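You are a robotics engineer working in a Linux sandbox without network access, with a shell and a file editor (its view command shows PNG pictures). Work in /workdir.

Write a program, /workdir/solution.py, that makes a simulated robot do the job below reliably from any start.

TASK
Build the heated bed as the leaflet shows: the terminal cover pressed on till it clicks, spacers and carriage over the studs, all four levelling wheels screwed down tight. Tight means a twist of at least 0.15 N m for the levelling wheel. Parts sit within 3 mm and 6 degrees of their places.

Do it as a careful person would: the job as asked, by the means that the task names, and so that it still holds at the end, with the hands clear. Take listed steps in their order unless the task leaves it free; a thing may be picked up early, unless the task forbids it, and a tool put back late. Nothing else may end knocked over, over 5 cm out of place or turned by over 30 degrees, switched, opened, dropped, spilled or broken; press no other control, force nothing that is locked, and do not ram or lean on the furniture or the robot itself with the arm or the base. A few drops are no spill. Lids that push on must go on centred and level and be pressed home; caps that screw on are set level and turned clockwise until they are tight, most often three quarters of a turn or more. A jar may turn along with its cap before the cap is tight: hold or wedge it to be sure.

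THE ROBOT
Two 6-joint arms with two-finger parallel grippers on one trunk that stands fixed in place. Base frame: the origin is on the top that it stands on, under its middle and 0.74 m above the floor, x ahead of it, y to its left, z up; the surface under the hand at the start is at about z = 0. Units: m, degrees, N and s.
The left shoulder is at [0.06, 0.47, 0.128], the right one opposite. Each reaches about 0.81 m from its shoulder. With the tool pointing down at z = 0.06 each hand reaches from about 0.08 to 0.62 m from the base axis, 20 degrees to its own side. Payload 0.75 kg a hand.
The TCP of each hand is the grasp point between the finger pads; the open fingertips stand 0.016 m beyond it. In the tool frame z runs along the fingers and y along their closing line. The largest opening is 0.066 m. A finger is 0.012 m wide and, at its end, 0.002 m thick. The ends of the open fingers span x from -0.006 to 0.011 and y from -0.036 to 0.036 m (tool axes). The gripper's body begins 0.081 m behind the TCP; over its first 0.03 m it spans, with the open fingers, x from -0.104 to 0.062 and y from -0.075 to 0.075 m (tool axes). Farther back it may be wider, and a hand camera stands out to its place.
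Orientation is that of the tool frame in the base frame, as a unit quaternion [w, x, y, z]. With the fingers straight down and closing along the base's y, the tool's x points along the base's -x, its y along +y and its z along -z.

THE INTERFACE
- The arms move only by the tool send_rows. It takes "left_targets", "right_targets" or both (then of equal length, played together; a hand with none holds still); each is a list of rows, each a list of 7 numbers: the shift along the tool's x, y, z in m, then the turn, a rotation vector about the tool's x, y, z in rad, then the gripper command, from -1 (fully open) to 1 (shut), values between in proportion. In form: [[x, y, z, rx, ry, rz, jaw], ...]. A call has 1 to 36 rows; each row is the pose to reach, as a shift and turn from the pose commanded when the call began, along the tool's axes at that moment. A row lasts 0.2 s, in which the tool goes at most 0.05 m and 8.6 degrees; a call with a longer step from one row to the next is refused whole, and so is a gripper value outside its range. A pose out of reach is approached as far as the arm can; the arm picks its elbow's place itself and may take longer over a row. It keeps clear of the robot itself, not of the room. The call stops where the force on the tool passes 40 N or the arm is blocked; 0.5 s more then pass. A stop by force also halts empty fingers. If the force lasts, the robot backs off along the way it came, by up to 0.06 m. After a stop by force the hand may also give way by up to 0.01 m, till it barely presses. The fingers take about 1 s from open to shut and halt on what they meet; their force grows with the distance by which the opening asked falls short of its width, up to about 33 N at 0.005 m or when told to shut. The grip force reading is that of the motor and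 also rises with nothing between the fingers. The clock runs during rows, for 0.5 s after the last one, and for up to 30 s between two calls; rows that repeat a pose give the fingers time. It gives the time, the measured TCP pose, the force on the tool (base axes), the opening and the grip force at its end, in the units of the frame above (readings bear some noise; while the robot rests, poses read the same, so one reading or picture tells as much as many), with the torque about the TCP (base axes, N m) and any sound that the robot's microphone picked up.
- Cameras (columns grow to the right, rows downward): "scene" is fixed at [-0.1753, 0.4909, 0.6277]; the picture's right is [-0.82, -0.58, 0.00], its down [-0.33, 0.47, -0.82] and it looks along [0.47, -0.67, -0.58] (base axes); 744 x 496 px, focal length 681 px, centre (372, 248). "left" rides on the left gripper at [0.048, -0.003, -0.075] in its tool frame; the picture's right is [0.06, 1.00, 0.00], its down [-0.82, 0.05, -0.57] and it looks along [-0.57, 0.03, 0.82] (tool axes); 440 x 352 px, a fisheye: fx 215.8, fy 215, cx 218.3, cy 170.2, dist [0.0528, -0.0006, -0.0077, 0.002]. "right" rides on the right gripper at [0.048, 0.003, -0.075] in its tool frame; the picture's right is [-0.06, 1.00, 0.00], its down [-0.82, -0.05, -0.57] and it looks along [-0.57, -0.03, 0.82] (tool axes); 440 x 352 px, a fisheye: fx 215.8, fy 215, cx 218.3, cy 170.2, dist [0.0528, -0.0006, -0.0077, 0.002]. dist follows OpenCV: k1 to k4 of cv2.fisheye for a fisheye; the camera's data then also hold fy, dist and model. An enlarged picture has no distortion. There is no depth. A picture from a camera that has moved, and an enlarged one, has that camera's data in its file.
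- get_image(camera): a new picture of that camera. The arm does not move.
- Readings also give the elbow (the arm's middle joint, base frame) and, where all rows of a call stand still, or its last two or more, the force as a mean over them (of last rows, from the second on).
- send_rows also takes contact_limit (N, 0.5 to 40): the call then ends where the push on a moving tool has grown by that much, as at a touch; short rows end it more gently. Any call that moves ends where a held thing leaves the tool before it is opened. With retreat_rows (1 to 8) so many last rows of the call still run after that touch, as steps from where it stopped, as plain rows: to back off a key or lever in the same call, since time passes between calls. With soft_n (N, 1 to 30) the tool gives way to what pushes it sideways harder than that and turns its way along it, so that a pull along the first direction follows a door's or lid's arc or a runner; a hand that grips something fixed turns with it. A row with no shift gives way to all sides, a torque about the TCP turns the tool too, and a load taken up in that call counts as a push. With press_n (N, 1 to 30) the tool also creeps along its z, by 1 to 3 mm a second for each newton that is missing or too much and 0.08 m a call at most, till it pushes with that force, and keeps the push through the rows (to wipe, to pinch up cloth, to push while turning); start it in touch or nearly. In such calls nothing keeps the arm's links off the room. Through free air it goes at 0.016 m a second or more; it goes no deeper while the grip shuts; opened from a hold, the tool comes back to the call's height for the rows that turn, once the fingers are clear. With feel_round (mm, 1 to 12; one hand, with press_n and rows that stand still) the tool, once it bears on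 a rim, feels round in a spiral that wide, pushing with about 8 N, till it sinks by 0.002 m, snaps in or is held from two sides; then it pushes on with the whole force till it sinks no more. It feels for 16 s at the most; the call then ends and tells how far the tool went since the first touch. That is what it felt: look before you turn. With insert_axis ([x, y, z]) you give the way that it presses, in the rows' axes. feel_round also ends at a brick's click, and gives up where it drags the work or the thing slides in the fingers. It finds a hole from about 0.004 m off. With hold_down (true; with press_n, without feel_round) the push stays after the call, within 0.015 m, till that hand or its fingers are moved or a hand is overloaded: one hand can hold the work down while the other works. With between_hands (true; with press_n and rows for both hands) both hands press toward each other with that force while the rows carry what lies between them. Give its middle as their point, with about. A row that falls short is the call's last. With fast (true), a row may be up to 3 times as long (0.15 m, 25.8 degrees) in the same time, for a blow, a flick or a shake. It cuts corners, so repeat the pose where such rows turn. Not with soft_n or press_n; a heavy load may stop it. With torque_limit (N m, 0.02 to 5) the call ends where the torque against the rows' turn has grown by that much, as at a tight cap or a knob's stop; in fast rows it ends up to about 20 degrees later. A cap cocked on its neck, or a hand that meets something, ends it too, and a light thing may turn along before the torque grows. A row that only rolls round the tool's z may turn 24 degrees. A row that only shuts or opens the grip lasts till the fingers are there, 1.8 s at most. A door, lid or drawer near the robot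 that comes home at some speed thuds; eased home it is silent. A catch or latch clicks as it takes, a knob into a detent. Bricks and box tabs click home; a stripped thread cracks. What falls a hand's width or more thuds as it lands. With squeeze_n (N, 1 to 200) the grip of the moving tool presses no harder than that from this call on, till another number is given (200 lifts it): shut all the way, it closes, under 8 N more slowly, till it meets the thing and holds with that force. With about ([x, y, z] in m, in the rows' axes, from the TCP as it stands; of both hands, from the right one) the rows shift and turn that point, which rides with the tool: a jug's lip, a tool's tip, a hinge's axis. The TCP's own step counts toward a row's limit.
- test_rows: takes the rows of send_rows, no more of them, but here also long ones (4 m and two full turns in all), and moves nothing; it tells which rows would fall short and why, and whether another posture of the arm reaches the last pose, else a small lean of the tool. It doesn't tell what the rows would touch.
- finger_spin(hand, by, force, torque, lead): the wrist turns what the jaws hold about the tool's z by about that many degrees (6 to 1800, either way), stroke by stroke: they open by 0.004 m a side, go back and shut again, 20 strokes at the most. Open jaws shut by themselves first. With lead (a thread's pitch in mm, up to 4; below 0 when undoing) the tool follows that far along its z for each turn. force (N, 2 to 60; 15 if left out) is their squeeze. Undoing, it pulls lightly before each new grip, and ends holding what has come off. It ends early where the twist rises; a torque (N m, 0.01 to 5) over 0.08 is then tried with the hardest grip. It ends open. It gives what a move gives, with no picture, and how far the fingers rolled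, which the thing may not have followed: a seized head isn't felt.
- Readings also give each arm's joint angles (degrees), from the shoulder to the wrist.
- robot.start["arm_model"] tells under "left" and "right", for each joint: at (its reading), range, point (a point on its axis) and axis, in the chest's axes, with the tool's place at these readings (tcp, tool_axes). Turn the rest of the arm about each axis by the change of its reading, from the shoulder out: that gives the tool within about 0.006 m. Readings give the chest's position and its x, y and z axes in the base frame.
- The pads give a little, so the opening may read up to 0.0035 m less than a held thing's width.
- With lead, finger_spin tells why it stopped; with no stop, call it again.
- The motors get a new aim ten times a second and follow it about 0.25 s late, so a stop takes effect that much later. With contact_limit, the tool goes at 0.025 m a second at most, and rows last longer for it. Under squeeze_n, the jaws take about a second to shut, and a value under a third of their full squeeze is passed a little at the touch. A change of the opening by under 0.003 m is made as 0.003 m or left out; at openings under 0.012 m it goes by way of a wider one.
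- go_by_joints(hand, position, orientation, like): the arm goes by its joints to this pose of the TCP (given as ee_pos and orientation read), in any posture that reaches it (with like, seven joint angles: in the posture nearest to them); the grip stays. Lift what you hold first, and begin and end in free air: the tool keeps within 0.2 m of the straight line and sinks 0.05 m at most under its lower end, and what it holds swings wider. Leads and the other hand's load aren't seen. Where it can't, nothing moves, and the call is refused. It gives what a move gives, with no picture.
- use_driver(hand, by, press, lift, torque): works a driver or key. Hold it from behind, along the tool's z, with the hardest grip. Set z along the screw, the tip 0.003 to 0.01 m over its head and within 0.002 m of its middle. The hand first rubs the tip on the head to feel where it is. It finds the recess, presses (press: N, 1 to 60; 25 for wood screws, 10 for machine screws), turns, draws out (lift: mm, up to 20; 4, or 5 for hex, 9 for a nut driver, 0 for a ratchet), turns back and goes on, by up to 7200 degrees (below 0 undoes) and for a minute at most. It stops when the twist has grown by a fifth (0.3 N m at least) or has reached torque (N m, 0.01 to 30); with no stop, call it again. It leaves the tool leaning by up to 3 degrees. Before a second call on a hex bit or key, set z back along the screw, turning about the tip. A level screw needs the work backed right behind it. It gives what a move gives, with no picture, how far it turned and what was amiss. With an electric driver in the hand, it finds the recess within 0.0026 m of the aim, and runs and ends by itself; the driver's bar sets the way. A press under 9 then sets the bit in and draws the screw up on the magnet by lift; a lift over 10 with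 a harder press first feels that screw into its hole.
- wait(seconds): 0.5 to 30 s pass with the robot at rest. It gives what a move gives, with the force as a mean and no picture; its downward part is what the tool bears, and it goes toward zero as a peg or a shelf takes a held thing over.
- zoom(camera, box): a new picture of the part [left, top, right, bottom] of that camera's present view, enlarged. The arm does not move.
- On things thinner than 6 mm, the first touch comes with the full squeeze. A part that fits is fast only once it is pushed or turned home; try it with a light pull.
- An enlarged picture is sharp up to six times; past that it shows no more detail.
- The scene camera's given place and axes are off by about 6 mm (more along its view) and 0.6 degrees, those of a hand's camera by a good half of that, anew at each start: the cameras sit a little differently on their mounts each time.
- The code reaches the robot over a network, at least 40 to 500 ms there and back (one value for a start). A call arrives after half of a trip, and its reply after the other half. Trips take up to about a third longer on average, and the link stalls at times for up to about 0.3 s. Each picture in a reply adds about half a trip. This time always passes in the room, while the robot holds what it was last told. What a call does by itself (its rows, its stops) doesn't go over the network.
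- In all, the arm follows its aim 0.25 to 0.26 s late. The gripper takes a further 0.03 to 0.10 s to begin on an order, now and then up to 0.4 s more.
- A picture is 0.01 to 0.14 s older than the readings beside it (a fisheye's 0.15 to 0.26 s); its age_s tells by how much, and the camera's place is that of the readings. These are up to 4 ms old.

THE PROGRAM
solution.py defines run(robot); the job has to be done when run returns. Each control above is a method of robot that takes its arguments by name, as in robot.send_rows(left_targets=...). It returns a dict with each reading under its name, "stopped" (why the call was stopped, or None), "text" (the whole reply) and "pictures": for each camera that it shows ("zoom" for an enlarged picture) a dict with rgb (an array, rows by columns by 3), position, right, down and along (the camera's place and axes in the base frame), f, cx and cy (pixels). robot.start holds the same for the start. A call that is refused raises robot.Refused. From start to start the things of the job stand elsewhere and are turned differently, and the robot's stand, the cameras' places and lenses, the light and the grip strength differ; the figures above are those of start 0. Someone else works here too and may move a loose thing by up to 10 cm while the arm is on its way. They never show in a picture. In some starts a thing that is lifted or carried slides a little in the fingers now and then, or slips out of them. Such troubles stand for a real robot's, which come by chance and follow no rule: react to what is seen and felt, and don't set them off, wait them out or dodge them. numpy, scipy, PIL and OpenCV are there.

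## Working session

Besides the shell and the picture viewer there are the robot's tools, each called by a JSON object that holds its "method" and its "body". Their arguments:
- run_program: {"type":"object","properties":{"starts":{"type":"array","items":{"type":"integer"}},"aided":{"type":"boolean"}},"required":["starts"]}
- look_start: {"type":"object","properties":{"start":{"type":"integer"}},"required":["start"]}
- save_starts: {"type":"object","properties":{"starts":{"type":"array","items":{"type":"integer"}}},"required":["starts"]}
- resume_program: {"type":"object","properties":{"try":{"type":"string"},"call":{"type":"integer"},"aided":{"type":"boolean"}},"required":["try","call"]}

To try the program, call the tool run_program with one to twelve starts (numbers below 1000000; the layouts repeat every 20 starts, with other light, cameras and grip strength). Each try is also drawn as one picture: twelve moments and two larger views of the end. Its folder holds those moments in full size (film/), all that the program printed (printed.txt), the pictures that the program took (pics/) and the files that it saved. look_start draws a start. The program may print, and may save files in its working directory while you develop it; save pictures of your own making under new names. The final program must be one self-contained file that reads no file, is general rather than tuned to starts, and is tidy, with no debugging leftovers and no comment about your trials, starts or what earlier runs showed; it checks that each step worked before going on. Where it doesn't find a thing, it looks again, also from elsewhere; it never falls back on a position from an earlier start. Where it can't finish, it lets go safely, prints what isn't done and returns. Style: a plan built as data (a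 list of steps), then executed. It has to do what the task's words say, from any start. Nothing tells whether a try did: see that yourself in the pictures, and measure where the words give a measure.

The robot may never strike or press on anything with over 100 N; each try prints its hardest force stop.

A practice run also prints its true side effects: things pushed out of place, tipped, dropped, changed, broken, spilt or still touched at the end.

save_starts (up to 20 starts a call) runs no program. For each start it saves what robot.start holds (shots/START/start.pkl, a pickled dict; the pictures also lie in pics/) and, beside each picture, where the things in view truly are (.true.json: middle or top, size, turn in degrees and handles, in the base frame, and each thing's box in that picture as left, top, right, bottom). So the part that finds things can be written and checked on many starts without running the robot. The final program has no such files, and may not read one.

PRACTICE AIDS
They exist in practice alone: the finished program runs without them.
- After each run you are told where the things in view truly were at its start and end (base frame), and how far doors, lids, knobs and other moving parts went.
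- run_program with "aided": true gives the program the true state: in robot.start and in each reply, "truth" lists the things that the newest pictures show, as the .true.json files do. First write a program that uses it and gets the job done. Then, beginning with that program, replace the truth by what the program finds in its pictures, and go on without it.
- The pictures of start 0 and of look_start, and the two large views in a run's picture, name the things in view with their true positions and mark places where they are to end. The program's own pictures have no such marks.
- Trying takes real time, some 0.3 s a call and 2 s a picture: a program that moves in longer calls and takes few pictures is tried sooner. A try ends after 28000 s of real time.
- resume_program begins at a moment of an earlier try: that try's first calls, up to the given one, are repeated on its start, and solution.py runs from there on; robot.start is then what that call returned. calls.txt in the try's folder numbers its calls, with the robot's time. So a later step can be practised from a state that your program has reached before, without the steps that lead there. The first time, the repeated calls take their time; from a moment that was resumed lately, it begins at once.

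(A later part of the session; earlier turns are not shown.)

```bash
cd /workdir && sed -n 900,1444p dev/sol.py
```

```text
        if cost < min(options, key=itemgetter(0))[0]:
            options.append((cost + terrain.risk(apply(tool, hand_points(width))), tool))
    return min(options, key=itemgetter(0))


def plan_grip(arms, finisher, part, step, terrain, detours):
    """The best way to take a part, and whether it can go straight to its seat from there."""
    grips = possible_grips(arms, part, terrain)
    if not grips:
        raise Setback(f"there is no room to take the {part.kind.name}")
    least, best = grips[0][0].cost + (detours + 1) * DETOUR_COST, None
    for grip, held in grips:
        if grip.cost < least - 1:
            cost = grip.cost + best_seating(grip.arm, step, held, grip.width(part.kind), terrain)[0]
            least, best = min((least, best), (cost, grip), key=itemgetter(0))
    if best:
        return best, True
    least = np.inf
    for grip, held in sorted(grips, key=lambda g: g[0].cost + max(0, 145 - tilt(g[1])) / 2)[:8]:
        cost = grip.cost + best_setting(grip.arm, finisher, part.kind, held,
                                        grip.width(part.kind), terrain)[0]
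        least, best = min((least, best), (cost, grip), key=itemgetter(0))
    if best is None:
        raise Setback(f"there is no room to put the {part.kind.name} down")
    return best, False


# ----------------------------------------------------------------------------- workplace

# Places (x, y toward the arm's own side) and turns of the hand from which to search the table.
OVERVIEWS = (((370, 135, 0), (210, 135, 0)),
             ((400, 270, -50), (260, 30, 60), (200, 280, 40)),
             ((380, 60, 100), (150, 130, -70), (330, 300, 70)))


@dataclass
class Hold:
    """A part in a hand."""
    arm: Arm
    kind: Kind
    pose: np.ndarray   # in the tool's frame
    width: float
    seat: np.ndarray = None   # where it is to go, in the bed's frame

    def seated(self, bed):
        """The tool's pose with the part on its seat; for a wheel it stands along the stud."""
        held = self.pose
        if self.kind is WHEEL:
            held = frame(*held[:3, 3], rz=heading(held)) @ frame(rx=180)
        return bed @ self.seat @ inv(held)


class Workplace:
    """What is known of the bed and the parts, and the ways to look at them."""

    def __init__(self, robot):
        self.arms = [Arm(robot, "right"), Arm(robot, "left")]
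        self.bed = None
        self.loose = []    # parts, in the base frame
        self.fitted = []   # parts, in the bed's frame
        self.surveyed = False
        self.hold = None
        self.placed = None   # the hold in which the present step's part was last put on

    def forget(self):
        """Have the table searched anew before the next attempt."""
        self.loose, self.surveyed = [], False

    def use(self, arm):
        """Clear the way for an arm."""
        for other in self.arms:
            if other is not arm:
                other.park()
        return arm

    def nearest_arm(self, point):
        return min(self.arms, key=lambda arm: norm(arm.shoulder - point))

    def built(self, bed):
        return [Part(part.kind, bed @ part.pose) for part in self.fitted]

    def terrain(self, without=None):
        return Terrain(self.bed, self.built(self.bed) + [p for p in self.loose if p is not without])

    def look(self, arm, points=None):
        view = arm.look(points)
        if self.hold:
            view.hide(self.hold.kind.shape, self.hold.arm.pose() @ self.hold.pose, 2)
        return view

    def overviews(self, arm, places):
        for x, y, yaw in places:
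            self.use(arm).travel(frame(x, y * arm.sign, 250, rz=yaw * arm.sign) @ DOWN,
                                 None if self.hold else OPEN_GAP)
            yield self.look(arm)

    def prepare(self):
        """Find the cameras' mounts, the bed, the arms' errors and the loose parts."""
        for arm in self.arms:
            if not arm.calibrated:
                self.use(arm).find_mount()
                arm.feel_drag()
                if self.bed is None:
                    self.search_bed(arm)
                self.calibrate(arm)
        if not self.surveyed:
            self.search_bed(self.arms[0])
            for arm in self.arms:
                self.survey(arm, OVERVIEWS[0])
            self.surveyed = True

    def search_bed(self, arm):
        """Find the bed roughly, or see that it is still in its place."""
        parts = self.fitted + ([Part(self.placed.kind, self.placed.seat)] if self.placed else [])
        for view in self.overviews(arm, chain([(290, 70, 0)], *OVERVIEWS)):
            bed = find_bed(view, self.bed, parts)
            if bed is not None:
                if self.bed is None or distance(bed, self.bed) > 12:
                    self.bed = bed
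                return
        raise Setback("the bed is nowhere to be seen")

    def calibrate(self, arm):
        """Find how far the arm's readings are off, from how it sees the bed from several sides."""
        seen = []
        for yaw in (0, 70, -70, 35, -35, 100, -100):
            viewpoint = arm.viewpoint(self.bed[:3, 3], 215, yaw, 12)
            if viewpoint is None or len(seen) == 3:
                continue
            self.use(arm).travel(viewpoint)
            view = arm.look(apply(self.bed, box(95, 100, 0, 0)))
            guesses = [level(guess, self.bed) for guess in search_flat(view, MAT, MAT_HEIGHT)]
            pose, score = best_fit(view, MAT, [self.bed, *guesses], (8, 8, 10, 3, 3, 4), 7,
                                   darkness, False)
            if score > 0.82:
                seen.append((arm.read_pose(), inv(arm.pose()) @ pose))
                self.adjust(arm, seen)
        if len(seen) < 2:
            raise Setback(f"the {arm.side} camera does not show the bed")
        arm.calibrated = True

    def adjust(self, arm, seen):
        """Choose the arm's errors, and with the first arm the bed's place, to fit what was seen."""
        start, freedom = self.bed, 30.0 if arm is self.arms[0] else 0.01

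        def misfit(values):
            arm.error = values[:9] * ERROR_SPREAD
            self.bed = nudged(start, freedom * np.r_[values[9:11], 0, 0, 0, values[11]])
            misses = [difference(arm.to_true(read) @ bed, self.bed) for read, bed in seen]
            return np.r_[np.ravel(np.divide(misses, (0.5, 0.5, 0.5, 0.2, 0.2, 0.2))), values]

        misfit(least_squares(misfit, np.zeros(12), diff_step=1e-4).x)

    def survey(self, arm, places):
        """Look over the table for the loose parts."""
        for view in self.overviews(arm, places):
            if not any(part.kind is CARRIAGE for part in self.loose + self.fitted):
                pose, score = fit_carriage(view)
                self.loose += [Part(CARRIAGE, pose)] if score > 0.75 else []
            self.scan(view)

    def scan(self, view):
        """Bring the list of the small loose parts up to date with a picture."""
        for part in self.built(self.bed):
            view.hide(part.kind.shape, part.pose, 0.03 * view.camera[2, 3])
        self.loose = [part for part in self.loose if part.kind is CARRIAGE
                      or not view.overlooks(part.surroundings(3)[::5])]
        new = []
        for part, whole in find_coloured_parts(view, self.bed):
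            same = [other for other in self.loose + new if other.kind is part.kind
                    and distance(other.pose, part.pose) < 1.5 * part.kind.half[1] + 4]
            if not same or whole and not set(same) & set(new):
                self.loose = [other for other in self.loose if other not in same]
                new.append(part)
        wanted = [kind for kind in (COVER, SPACER, WHEEL)
                  if sum(part.kind is kind for part in self.fitted) < kind.count]
        self.loose += [part for part in new if part.kind in wanted]

    def choose(self, kind, arm):
        """A loose part of a kind: one that lies on the bed, else the nearest to an arm."""
        for places in ((), *OVERVIEWS):
            for looker in self.arms:
                self.survey(looker, places)
            parts = [part for part in self.loose if part.kind is kind]
            if parts:
                return min(parts, key=lambda part: (distance(part.pose, self.bed) > 75,
                                                    norm(part.pose[:3, 3] - arm.shoulder)))
        raise Setback(f"no loose {kind.name} is to be seen")

    def approach(self, part):
        """Bring a camera over a part; give that arm, and the part as it is found from there."""
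        kind = part.kind
        for _ in range(3):
            middle = part.pose[:3, 3]
            arm = min(self.arms, key=lambda a: norm(a.shoulder - middle) + 0.2 * abs(a.aim[1, 3]))
            viewpoint = arm.viewpoint(middle, 210 if kind is CARRIAGE else 165)
            if viewpoint is None:
                self.loose.remove(part)
                raise Setback(f"a {kind.name} lies out of reach")
            self.use(arm).travel(viewpoint, OPEN_GAP)
            self.scan(arm.look())
            shift, part = min(((distance(p.pose, part.pose), p) for p in self.loose
                               if p.kind is kind), key=itemgetter(0), default=(np.inf, None))
            if shift < 15:
                return arm, part
            if shift > 130:
                break
        self.forget()
        raise Setback(f"the {kind.name} has been moved")

    def inspect(self, part):
        """Look at a part from close by; give it with its exact pose."""
        arm, part = self.approach(part)
        view = arm.look(part.surroundings(14))
        pose, score = fit_carriage(view) if part.kind is CARRIAGE else fit_loose(view, part)
        if score < 0.6 or any(other.kind is part.kind and distance(other.pose, pose) < 12
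                              for other in self.built(self.bed)):
            self.loose.remove(part)
            raise Setback(f"what looked like a loose {part.kind.name} is none")
        part.pose = pose
        if part.kind is COVER:
            part.pose = (hollow_down(view, pose) if abs(pose[2, 2]) > 0.6
                         else self.see_tipped_cover(arm, part))
        return part

    def see_tipped_cover(self, arm, part):
        """The pose of a cover that lies on a side, from a look at one of its broad faces."""
        middle, axis = part.pose[:3, 3], part.pose[:3, 2]
        viewpoints = [arm.viewpoint(middle, 160, yaw, 42) for yaw in range(-120, 121, 20)]
        viewpoints = [pose for pose in viewpoints if pose is not None]
        viewpoints.sort(key=lambda pose: -abs(axis @ (apply(pose, arm.mount[:3, 3]) - middle)))
        for viewpoint in viewpoints[:3]:
            arm.travel(viewpoint)
            view = arm.look(part.surroundings(14))
            guesses = [nudged(part.pose, (x, y, 0, 0, 0, 0))
                       for x, y in product((0, -5, 5), repeat=2)]
            pose, score = best_fit(view, COVER_SHAPE, guesses, (5, 5, 4, 3, 3, 4), 3, shades)
            if score > 0.75:
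                return part.pose @ inv(pose) @ hollow_down(view, pose)
        raise Setback("the cover's open side can't be made out")

    def see_bed(self, arm, parts):
        """The bed's exact pose as an arm sees it from where it is, past these parts on it."""
        view = self.look(arm, apply(self.bed, box(66, 73, 0, 0)))
        bed, score = fit_bed(view, self.bed, parts)
        if score < 0.85:
            bed, score = max((fit_bed(view, frame(x, y) @ self.bed, parts)
                              for x, y in product((0, -9, 9), repeat=2)), key=itemgetter(1))
        if score < 0.7:
            self.forget()
            raise Setback("the bed's rim is not where it was expected")
        self.bed = level(bed, self.bed)
        return bed

    def check_grip(self):
        if not -5 < self.hold.arm.gap() - self.hold.width < 3:
            raise Setback(f"the fingers don't hold the {self.hold.kind.name} as they should")

    def see_held(self):
        """Measure how the part sits between the fingers."""
        hold, kind = self.hold, self.hold.kind
        view = hold.arm.look(Part(kind, hold.pose).surroundings(6), np.eye(4))
        spin, spins = (10, (0, 15)) if kind is WHEEL else (2, (0,))
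        pose, score = fit(view, kind.shape, hold.pose, (2, 1, 2, 1, 3, spin), 2.5, kind.cue)
        if score < 0.8:
            guesses = [nudged(hold.pose, (0, 0, slide, 0, pitch, yaw))
                       for slide, pitch, yaw in product((0, 4), (0, -12, 12), spins)]
            other = best_fit(view, kind.shape, guesses, (4, 1, 4, 2, 12, spin), 5, kind.cue)
            if other[1] > score + 0.05:
                pose, score = other
        if score < 0.5:
            raise Setback(f"the {kind.name} can't be made out in the fingers")
        hold.pose = pose


# ------------------------------------------------------------------------------- the job

ATTEMPTS = 10
PRESS_FORCE = 32.0   # N
TWIST = 0.25         # N m, beyond the wrist's own friction
WRIST_RANGE = 162.0  # how far the wrist rolls either way
WIND_UP = 40.0       # how far it may roll until a tight wheel's twist is felt
WHEEL_GRASP = 15.5   # how far out a wheel is taken again, for the fingertips to clear the carriage


class Job(Workplace):
    """The handling of the parts."""

    def carry_out(self, step):
        """Do a step, trying again after setbacks; tell whether it is done."""
        self.placed = None
        for _ in range(ATTEMPTS):
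            try:
                self.prepare()
                self.empty_hand(step)
                self.fit_part(step)
                return True
            except Setback as setback:
                print(f"{step.name}: {setback}")
        return False

    def fit_part(self, step):
        """Go on with the part that already sits on the seat, or else fetch one."""
        part = self.see_seat(step)[0] if self.placed else None
        if part is None:
            self.fetch(step)
            self.put_on(step)
        try:
            if part:
                self.take_again(part)
                self.slide_on(step, self.hold.seated(self.bed))
            step.fasten(self)
        finally:
            self.let_go()
        part, height = self.see_seat(step)
        if part is None or height > step.tolerance:
            raise Setback(f"the {step.kind.name} is not down on its seat")
        self.fitted.append(Part(step.kind, frame(*step.seat)))

    def see_seat(self, step):
        """The part that sits on a step's seat and how far above it, if there is one."""
        arm, kind = self.use(self.placed.arm), step.kind
        for turn in (0, 25):
            seat = self.placed.seat @ frame(rz=turn if kind.is_round else 0)
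            arm.travel(raised(self.bed @ seat @ inv(self.placed.pose), 40 + turn),
                       self.placed.width + FINGER_ROOM)
            seat = self.see_bed(arm, [*self.fitted, Part(kind, seat)]) @ seat
            view = arm.look(Part(kind, seat).surroundings(9))
            guesses = [seat @ frame(z=height, rz=yaw) for height in (0, 4)
                       for yaw in ((0, 10, 20) if kind is WHEEL else (0,))]
            slack = (0.7, 0.7, 3, 1, 1, 10 if kind is WHEEL else 1)
            pose, score = best_fit(view, kind.shape, guesses, slack, 2.5, kind.cue)
            if score > 0.64 and distance(pose, seat) < 3:
                return Part(kind, pose), pose[2, 3] - seat[2, 3]
        self.placed = None
        self.forget()
        return None, None

    # ---- taking and leaving

    def fetch(self, step):
        """Get a part into a hand so that it can go on its seat, by way of the table if need be."""
        finisher = self.nearest_arm(apply(self.bed, step.seat))
        part = self.choose(step.kind, finisher)
        for detours in range(5):
            part = self.inspect(part)
            terrain = self.terrain(without=part)
            grip, direct = plan_grip(self.arms, finisher, part, step, terrain, detours)
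            self.pick_up(part, grip.arm, grip.tool(part, terrain)[0], grip.width(part.kind))
            if direct:
                return
            part = self.set_down(finisher)
        raise Setback(f"the {step.kind.name} won't stand up")

    def pick_up(self, part, arm, tool, width):
        self.use(arm).travel(raised(above(part, tool, width), 35), width + FINGER_ROOM)
        self.close_on(part, arm, tool, width)
        self.loose.remove(part)
        arm.rise(22)
        self.check_grip()
        self.see_held()

    def take_again(self, part):
        """Shut the fingers on the part that has been put on, with the wrist rolled as it is."""
        arm, tool = self.placed.arm, part.pose @ inv(self.placed.pose)
        if part.kind is WHEEL:
            tool = frame(*part.pose[:3, 3], rz=heading(arm.pose())) @ frame(z=WHEEL_GRASP, rx=180)
        self.close_on(part, arm, tool, self.placed.width)
        self.hold.seat = self.placed.seat
        self.check_grip()
        self.see_held()

    def close_on(self, part, arm, tool, width):
        """Come down over a part, look at it once more and shut the fingers on it."""
        kind = part.kind
        arm.settle(raised(above(part, tool, width), 10))
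        view = arm.look(part.surroundings(10))
        slack = (4, 4, 2, 0.7, 0.7, 3)
        pose, score = max((fit(view, kind.shape, part.pose, slack, search, kind.cue)
                           for search in (3, 7)), key=itemgetter(1))
        if score < 0.6:
            raise Setback(f"the {kind.name} has been moved")
        tool, part.pose = pose @ inv(part.pose) @ tool, pose
        arm.settle(above(part, tool, width), 0.7 if kind is WHEEL else 1.2)
        if arm.lower(tool[2, 3]) > 4.5:
            raise Setback("the fingers have landed on something")
        held = right_way_up(kind, inv(arm.pose()) @ pose)
        held[1, 3] = 0
        self.hold = Hold(arm, kind, held, width)
        arm.set_gap(0, squeeze_n=kind.squeeze)

    def let_go(self):
        if self.hold:
            hold, self.hold = self.hold, None
            hold.arm.shift(hold.arm.pose())
            hold.arm.set_gap(hold.width + FINGER_ROOM)
            hold.arm.rise(35)

    def set_down(self, finisher):
        hold, arm = self.hold, self.hold.arm
        _, tool = best_setting(arm, finisher, hold.kind, hold.pose, hold.width, self.terrain())
        if tool is None:
            raise Setback(f"there is no room to put the {hold.kind.name} down")
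        arm.travel(raised(tool, 40))
        arm.settle(raised(tool, 16))
        arm.lower(tool[2, 3] - 2)
        self.loose.append(Part(hold.kind, tool @ hold.pose))
        self.let_go()
        return self.loose[-1]

    def empty_hand(self, step):
        """Put down what a setback has left in the fingers; if it is gone, forget the table."""
        if self.hold:
            self.hold.arm.rise(10)
            if self.hold.arm.gap() > 4:
                self.placed = None
                self.set_down(self.nearest_arm(apply(self.bed, step.seat)))
            else:
                self.let_go()
                self.forget()

    def withdraw(self, step):
        """Leave the hands empty and clear of the work."""
        with suppress(Setback):
            self.empty_hand(step)
        for action in (self.let_go, *(arm.park for arm in self.arms)):
            with suppress(Setback):
                action()

    # ---- putting on and fastening

    def put_on(self, step):
        """Lower the held part over its studs or the terminal until it rests."""
        hold, arm = self.hold, self.hold.arm
        _, hold.seat = best_seating(arm, step, hold.pose, hold.width, self.terrain())
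        if hold.seat is None:
            raise Setback(f"the {hold.kind.name} sits badly in the fingers")
        inward = (arm.shoulder - self.bed[:3, 3]) * (1, 1, 0)
        for offset in (0, 1.2, -1.2, 0):
            seated = self.line_up(step, frame(*offset * inward / norm(inward)))
            self.placed, arm.clicked = hold, False
            if self.slide_on(step, seated):
                return
            arm.rise(step.entry + 10)
        raise Setback(f"the {step.kind.name} keeps catching")

    def line_up(self, step, offset):
        """Bring the held part over its seat, or just beside it; give the tool's seated pose."""
        hold, arm, bed = self.hold, self.hold.arm, self.bed
        arm.travel(raised(hold.seated(bed), step.entry + 35))
        arm.settle(raised(hold.seated(bed), step.entry + 15))
        for attempt in range(5):
            self.check_grip()
            self.see_held()
            if 180 - tilt(hold.pose) > hold.kind.steepest + 3:
                raise Setback(f"the {hold.kind.name} has tilted in the fingers")
            if attempt < 2:
                bed = offset @ self.see_bed(arm, self.fitted)
            miss = difference(raised(bed @ hold.seat, step.entry + 3.5), arm.pose() @ hold.pose)
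            if attempt and max(norm(miss[:2]), 0 if hold.kind.is_round else abs(miss[5])) < 0.7:
                break
            arm.settle(raised(hold.seated(bed), step.entry + 3.5), 0.55)
        return hold.seated(bed)

    def slide_on(self, step, seated):
        """Slide the held part past where it may catch, then until it rests; tell if it went."""
        arm, resting = self.hold.arm, seated[2, 3] + step.rest - 2.5
        heights = {max(seated[2, 3] + step.entry - 9, resting), resting}
        return all(arm.slide_down(height) for height in sorted(heights, reverse=True)
                   if height < arm.pose()[2, 3])

    def leave_loose(self):
        """A spacer or the carriage only has to lie on what is under it."""

    def press_home(self):
        """Let go of the cover and press on its middle with the shut fingertips till it clicks."""
        arm = self.hold.arm
        tool = arm.pose()
        tool[:3, 3] += apply(tool @ self.hold.pose, (0, 0, 6.5)) - apply(tool, (4, 0, 16))
        self.let_go()
        if not arm.clicked:
            arm.set_gap(4)
            arm.settle(raised(tool, 10), 1.5)
            arm.lower(tool[2, 3])
            arm.press(PRESS_FORCE)
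            arm.rise(25)
        if not arm.clicked:
            raise Setback("the cover has not clicked")

    def tighten(self):
        """Screw the wheel down stroke by stroke, until it is still tight in a fresh grip."""
        arm, was_tight = self.hold.arm, False
        for _ in range(14):
            turn, is_tight = self.stroke() if 11 < self.hold.pose[2, 3] < 18 else (0, False)
            if was_tight and is_tight and turn < WIND_UP:
                return
            wheel, was_tight = Part(WHEEL, arm.pose() @ self.hold.pose), is_tight
            self.let_go()
            arm.roll(-LOBE * ((arm.joints(arm.aim)[5] + WRIST_RANGE) // LOBE))
            self.take_again(wheel)
        raise Setback("the wheel does not get tight")

    def stroke(self):
        """Turn the wheel, feeling for the twist; give how far it went and whether it is tight."""
        arm, turn, twist = self.hold.arm, 0, TWIST
        while arm.joints(arm.aim)[5] < WRIST_RANGE - 17:
            step = 20 if twist < 0.6 * TWIST else 6
            turn, before, twist = turn + step, twist, arm.roll(step, 1) - arm.drag
            self.check_grip()
            if min(before, twist) > TWIST or twist > 1.6 * TWIST:
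                return turn, True
        return turn, False


# ------------------------------------------------------------------------------ the plan

@dataclass
class Step:
    name: str
    kind: Kind
    seat: tuple        # where the part's middle ends, in the bed's frame
    entry: float       # how far above that it first meets its studs or the terminal
    rest: float        # how far above that it rests until it is fastened
    fasten: object
    tolerance: float   # how far above its seat it may be seen in the end


PLAN = [
    Step("press the terminal cover on", COVER, (46, 0, 6.5), 9, 0.5, Job.press_home, 2.8),
    *(Step(f"put a spacer over stud {number}", SPACER, (x, y, 9), 31, 0, Job.leave_loose, 2.8)
      for number, (x, y) in enumerate(STUDS, 1)),
    Step("put the carriage over the studs", CARRIAGE, (0, 0, 28), 13, 0, Job.leave_loose, 2.8),
    *(Step(f"screw a wheel down on stud {number}", WHEEL, (x, y, 26.5), 10, 3.3, Job.tighten, 1.6)
      for number, (x, y) in enumerate(STUDS, 1)),
]


def run(robot):
    job = Job(robot)
    done = list(takewhile(job.carry_out, PLAN))
    job.withdraw(PLAN[min(len(done), len(PLAN) - 1)])
    for step in PLAN[len(done):]:
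        print(f"Not done: {step.name}")
    if len(done) == len(PLAN):
        print("The bed is built.")
```

{"method": "run_program", "body": {"starts": [30,32], "aided": true}}

```text
start 30: the program ran to its end; ended at 6042 s after 4225 calls; force stops 0; side effects: none; picture: runs/027_start30/film.png
truly, at the start (base frame, m): silicone spacer middle [0.314, 0.192, 0.019], turned 171.0 degrees; silicone spacer middle [0.21, 0.108, 0.009], turned 159.0 degrees; silicone spacer middle [0.217, -0.063, 0.009], turned 128.0 degrees; silicone spacer middle [0.274, 0.082, 0.019], turned 12.0 degrees; bed carriage middle [0.367, 0.101, 0.019], turned -9.0 degrees; terminal cover middle [0.24, -0.218, 0.017], turned -11.0 degrees; levelling wheel middle [0.337, -0.171, 0.016], turned -16.0 degrees; levelling wheel middle [0.318, -0.28, 0.016], turned -67.0 degrees; levelling wheel middle [0.415, -0.2, 0.016], turned -44.0 degrees; levelling wheel middle [0.454, -0.113, 0.016], turned 132.0 degrees; heated bed middle [0.35, -0.06, 0.027], turned -90.0 degrees; bed kit board middle [0.35, -0.06, 0.008], turned -90.0 degrees; heated bed leaflet middle [0.603, -0.128, 0.133], turned -92.0 degrees; teal t-shirt middle [0.365, 0.423, 0.039], its own corners (two of the hem, then the upper outer ends) [[0.361, 0.343, 0.006], [0.342, 0.419, 0.005], [0.464, 0.44, 0.005], [0.292, 0.363, 0.007]], the middle of its top edge [0.418, 0.514, 0.005], 17% lying open; washing tub middle [0.375, 0.415, 0.03], turned 0.0 degrees; folded teal t-shirt middle [0.322, -0.5, 0.052], turned -90.0 degrees
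truly, at the end (base frame, m): silicone spacer middle [0.399, -0.108, 0.023], turned 26.0 degrees; silicone spacer middle [0.318, -0.013, 0.023], turned -51.0 degrees; silicone spacer middle [0.318, -0.109, 0.023], turned -165.0 degrees; bed carriage middle [0.359, -0.06, 0.04], turned -90.0 degrees; terminal cover middle [0.405, -0.06, 0.02], turned 90.0 degrees; levelling wheel middle [0.319, -0.109, 0.04], turned 105.0 degrees; levelling wheel middle [0.399, -0.012, 0.04], turned -146.0 degrees; levelling wheel middle [0.423, -0.199, 0.016], turned -44.0 degrees; levelling wheel middle [0.461, -0.112, 0.016], turned 132.0 degrees; teal t-shirt middle [0.365, 0.423, 0.039], its own corners (two of the hem, then the upper outer ends) [[0.361, 0.343, 0.006], [0.342, 0.419, 0.005], [0.464, 0.44, 0.005], [0.292, 0.363, 0.007]], the middle of its top edge [0.418, 0.514, 0.005], 17% lying open; folded teal t-shirt middle [0.322, -0.5, 0.052], turned -90.0 degrees; washing tub middle [0.375, 0.415, 0.03], turned 0.0 degrees; folded teal t-shirt middle [0.333, -0.501, 0.031], turned -89.0 degrees; folded teal t-shirt middle [0.324, -0.498, 0.01], turned -91.0 degrees; heated bed middle [0.359, -0.06, 0.027], turned -90.0 degrees; bed kit board middle [0.357, -0.059, 0.008], turned -90.0 degrees
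INJECTED DROP at [ 344. -108.  102.]
press the terminal cover on: slipped
INJECTED DROP at [298. -35.  94.]
put a spacer over stud 2: slipped
INJECTED DROP at [328. -84. 103.]
put a spacer over stud 4: slipped
INJECTED DROP at [355. -45. 101.]
put the carriage over the studs: slipped
INJECTED DROP at [ 318. -117.  102.]
screw a wheel down on stud 2: slipped
screw a wheel down on stud 2: the wheel does not get tight
screw a wheel down on stud 2: the wheel does not get tight
screw a wheel down on stud 2: the wheel does not get tight
screw a wheel down on stud 2: the wheel does not get tight
screw a wheel down on stud 2: the wheel does not get tight
screw a wheel down on stud 2: the wheel does not get tight
screw a wheel down on stud 2: the wheel does not get tight
screw a wheel down on stud 2: the wheel does not get tight
screw a wheel down on stud 2: the wheel does not get tight
Not done: screw a wheel down on stud 2
Not done: screw a wheel down on stud 3
Not done: screw a wheel down on stud 4

start 32: the program ran to its end; ended at 2326 s after 1339 calls; force stops 0; side effects: none; picture: runs/027_start32/film.png
truly, at the start (base frame, m): silicone spacer middle [0.284, 0.22, 0.009], turned 20.0 degrees; silicone spacer middle [0.265, 0.093, 0.019], turned 1.0 degrees; silicone spacer middle [0.208, -0.003, 0.009], turned 113.0 degrees; silicone spacer middle [0.297, 0.102, 0.019], turned -147.0 degrees; bed carriage middle [0.405, 0.141, 0.019], turned -67.0 degrees; terminal cover middle [0.259, -0.238, 0.017], turned 97.0 degrees; levelling wheel middle [0.308, -0.254, 0.016], turned 71.0 degrees; levelling wheel middle [0.453, -0.169, 0.016], turned -112.0 degrees; levelling wheel middle [0.473, -0.257, 0.016], turned 87.0 degrees; levelling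 wheel middle [0.403, -0.28, 0.016], turned -21.0 degrees; heated bed middle [0.35, -0.06, 0.027], turned -90.0 degrees; bed kit board middle [0.35, -0.06, 0.008], turned -90.0 degrees; heated bed leaflet middle [0.647, -0.006, 0.133], turned -92.0 degrees; teal t-shirt middle [0.365, 0.423, 0.039], its own corners (two of the hem, then the upper outer ends) [[0.361, 0.343, 0.006], [0.342, 0.419, 0.005], [0.464, 0.44, 0.005], [0.292, 0.363, 0.007]], the middle of its top edge [0.418, 0.514, 0.005], 17% lying open; washing tub middle [0.375, 0.415, 0.03], turned 0.0 degrees; folded teal t-shirt middle [0.322, -0.5, 0.052], turned -90.0 degrees
truly, at the end (base frame, m): silicone spacer middle [0.391, -0.108, 0.023], turned 116.0 degrees; silicone spacer middle [0.311, -0.108, 0.023], turned -179.0 degrees; silicone spacer middle [0.311, -0.012, 0.023], turned 20.0 degrees; bed carriage middle [0.352, -0.061, 0.04], turned -90.0 degrees; terminal cover middle [0.397, -0.06, 0.02], turned 90.0 degrees; levelling wheel middle [0.392, -0.012, 0.04], turned 3.0 degrees; levelling wheel middle [0.391, -0.108, 0.04], turned 108.0 degrees; levelling wheel middle [0.312, -0.012, 0.04], turned 95.0 degrees; levelling wheel middle [0.311, -0.108, 0.04], turned -176.0 degrees; teal t-shirt middle [0.365, 0.423, 0.039], its own corners (two of the hem, then the upper outer ends) [[0.361, 0.343, 0.006], [0.342, 0.419, 0.005], [0.464, 0.44, 0.005], [0.292, 0.363, 0.007]], the middle of its top edge [0.418, 0.514, 0.005], 17% lying open; folded teal t-shirt middle [0.322, -0.5, 0.052], turned -90.0 degrees; washing tub middle [0.375, 0.415, 0.03], turned 0.0 degrees; folded teal t-shirt middle [0.333, -0.501, 0.031], turned -89.0 degrees; folded teal t-shirt middle [0.324, -0.498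, 0.01], turned -91.0 degrees; heated bed middle [0.351, -0.06, 0.027], turned -90.0 degrees; bed kit board middle [0.351, -0.06, 0.008], turned -90.0 degrees
INJECTED DROP at [ 286. -224.   99.]
press the terminal cover on: slipped
INJECTED DROP at [283.  54.  90.]
put a spacer over stud 2: slipped
INJECTED DROP at [340. -89. 101.]
put a spacer over stud 4: slipped
put a spacer over stud 4: stopped in row 3 (right hand): the held thing left the tool; the commanded pose is now the measured one
INJECTED DROP at [361. -59. 101.]
put the carriage over the studs: slipped
INJECTED DROP at [ 358. -188.  102.]
screw a wheel down on stud 2: slipped
The bed is built.
```

```bash
cd /workdir && ls runs/027_start30 | head -20 && python3 dev/tw.py 027_start30 "stud 2" | head -60 | cut -c1-220; cat dev/tw.py; cat dev/lg.sh
```

```text
calls.txt
ck
film
film.png
fits
log.txt
pics
printed.txt
solution.py
===== screw a wheel down on stud 2
= see_held [-0.4 0. 12.2] axis [-0. -0. -1.] gap 34.2
** SAY INJECTED DROP at [ 318. -117.  102.]
** SAY screw a wheel down on stud 2: slipped
= see_held [ 1.3 -0.1 12.9] axis [-0.06 0. -1. ] gap 34.2
= see_held [ 1.4 -0.1 12.9] axis [-0.07 0.01 -1. ] gap 34.2
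= see_held [ 1.4 -0.1 12.9] axis [-0.06 0.01 -1. ] gap 34.2
    12 10 8 7 12 11 10 16 15 11 10 7 11 10 11 12
= stroke 306 False
= see_held [-0.5 -0. 15. ] axis [-0.01 0.04 -1. ] gap 34.2
    10 13 10 10 13 12 13 16 14 10 13 8 14 12 9 7
= stroke 306 False
= see_held [ 0.5 -0. 13.6] axis [ 0. 0.01 -1. ] gap 35.0
    12 8 12 9 9 13 13 15 14 15 7 13 15 8 13 13
= stroke 306 False
= see_held [-0.8 -0. 15.8] axis [-0. -0. -1.] gap 34.2
    16 6 12 12 11 14 14 10 8 8 12 7 8 8 9 10
= stroke 306 False
= see_held [ 0.1 -0.1 15.3] axis [-0.01 0. -1. ] gap 34.2
    11 7 14 14 14 15 14 12 16 8 12 14 13 17 10
= stroke 286 False
= see_held [-1.5 -0.2 16.3] axis [-0.01 0.02 -1. ] gap 34.6
    18 14 18 14 17 14 14 13 11 11 9 13 10 12 7 13
= stroke 306 False
= see_held [ 0.6 -0.1 15.6] axis [-0. 0.01 -1. ] gap 34.2
    11 9 10 7 8 15 6 10 9 6 8 12 10 7 10 7
= stroke 306 False
= see_held [-0.3 -0. 15. ] axis [-0. 0. -1.] gap 34.2
    14 6 12 14 19 12 16 15 14 9 7 9 10 17 15
= stroke 286 False
= see_held [ 0.9 -0.1 16.5] axis [ 0. 0.01 -1. ] gap 34.6
    8 12 11 11 8 10 7 11 14 12 13 11 12 14 12 9
= stroke 306 False
= see_held [-0.1 -0. 14.8] axis [-0. -0. -1.] gap 34.2
    15 7 12 12 11 16 11 8 8 10 16 12 4 10 10 9
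= stroke 306 False
= see_held [-0.5 0. 15.7] axis [-0. -0. -1.] gap 34.2
    8 4 11 11 10 18 7 12 12 8 13 7 6 10 15 12
= stroke 306 False
= see_held [-0.4 -0.2 15.5] axis [-0.01 0.01 -1. ] gap 34.6
    12 13 8 9 11 13 8 14 12 15 14 15 11 9 12
= stroke 286 False
= see_held [-0.6 -0.1 15.5] axis [-0. 0.01 -1. ] gap 34.2
    8 13 9 7 12 19 12 14 12 13 15 12 4 8 7 12
= stroke 306 False
= see_held [-0.4 0.1 14.9] axis [-0. 0. -1.] gap 34.2
    13 15 12 8 16 9 14 9 10 11 7 5 14 9 13 13
= stroke 306 False
= see_held [-0.7 -0.1 14.2] axis [-0.01 0. -1. ] gap 34.6
** SAY screw a wheel down on stud 2: the wheel does not get tight
= see_seat 0.3
= see_held [ 0.7 -0.1 14.8] axis [-0. 0.01 -1. ] gap 34.2
    9 12 15 9 10 8 7 10 11 13 14 8 10 7 9 11
= stroke 306 False
= see_held [-0.3 -0.1 15.4] axis [ 0. 0. -1.] gap 35.0
    11 11 13 15 12 10 16 9 17 13 11 8 16 8 13 11
= stroke 306 False
= see_held [-0.4 -0. 14.7] axis [-0.01 0.01 -1. ] gap 34.2
    9 7 10 11 10 9 5 10 13 10 12 8 11 8 11 10
= stroke 306 False
"""compact view of the wheel strokes in a log: tw.py RUN [stud] [v]"""
import sys,re
on=False; row=[]; want=sys.argv[2] if len(sys.argv)>2 else ''; verbose=len(sys.argv)>3
def flush():
    if row: print('    '+' '.join(row)); row.clear()
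for l in open(f'/workdir/runs/{sys.argv[1]}/log.txt'):
    m=re.match(r'#(\d+) t=\d+ send_rows ([LR])(\d+) .*?\[(.*?)\] F \[(.*?)\] Tz (\S+) gap (\S+) (\S+)(.*)',l)
    if l.startswith('====='): flush(); on='wheel' in l and want in l; on and print(l.strip())
    if not on: continue
    if m:
        p=[float(x) for x in m[4].split()]; F=[float(x) for x in m[5].split()]
        if p[2]>64 or p[2]<40: continue
        if m[3]=='2' and float(m[7])<40:
            row.append(f'{float(m[6])*100:.0f}'+(f'({F[0]:.0f},{F[1]:.0f},{F[2]:.0f})' if verbose else '')+(' STOP' if 'stopped' in m[9] else ''))
        elif verbose: flush(); print(f'#{m[1]} {m[2]}{m[3]}',p,F,m[6],m[7],m[9][:80] if 'stopped' in m[9] or 'heard' in m[9] else '')
    elif l.startswith(('**','  = see_seat','  = stroke','> wiggle')): flush(); print(l.strip()[:120])
    elif l.startswith('  = see_held') and float(l.split()[-1])>30: flush(); print(re.sub(r'\s+',' ',l.strip()))
flush()
#!/bin/bash
# usage: lg.sh run [from-pattern]  : compact log
grep -v '^#' /workdir/runs/$1/log.txt | sed -n "/${2:-inspect}/,\$p" | grep -v '^ *File\|^ *[~^]*$' | sed 's/  */ /g; s/\[ /[/g; s/np.float64//g' | cut -c1-${3:-150}Traceback (most recent call last):
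  File "/workdir/dev/tw.py", line 17, in <module>
    elif l.startswith('  = see_held') and float(l.split()[-1])>30: flush(); print(re.sub(r'\s+',' ',l.strip()))
                                                                            ~~~~~^^^^^^^^^^^^^^^^^^^^^^^^^^^^^^
BrokenPipeError: [Errno 32] Broken pipe
```

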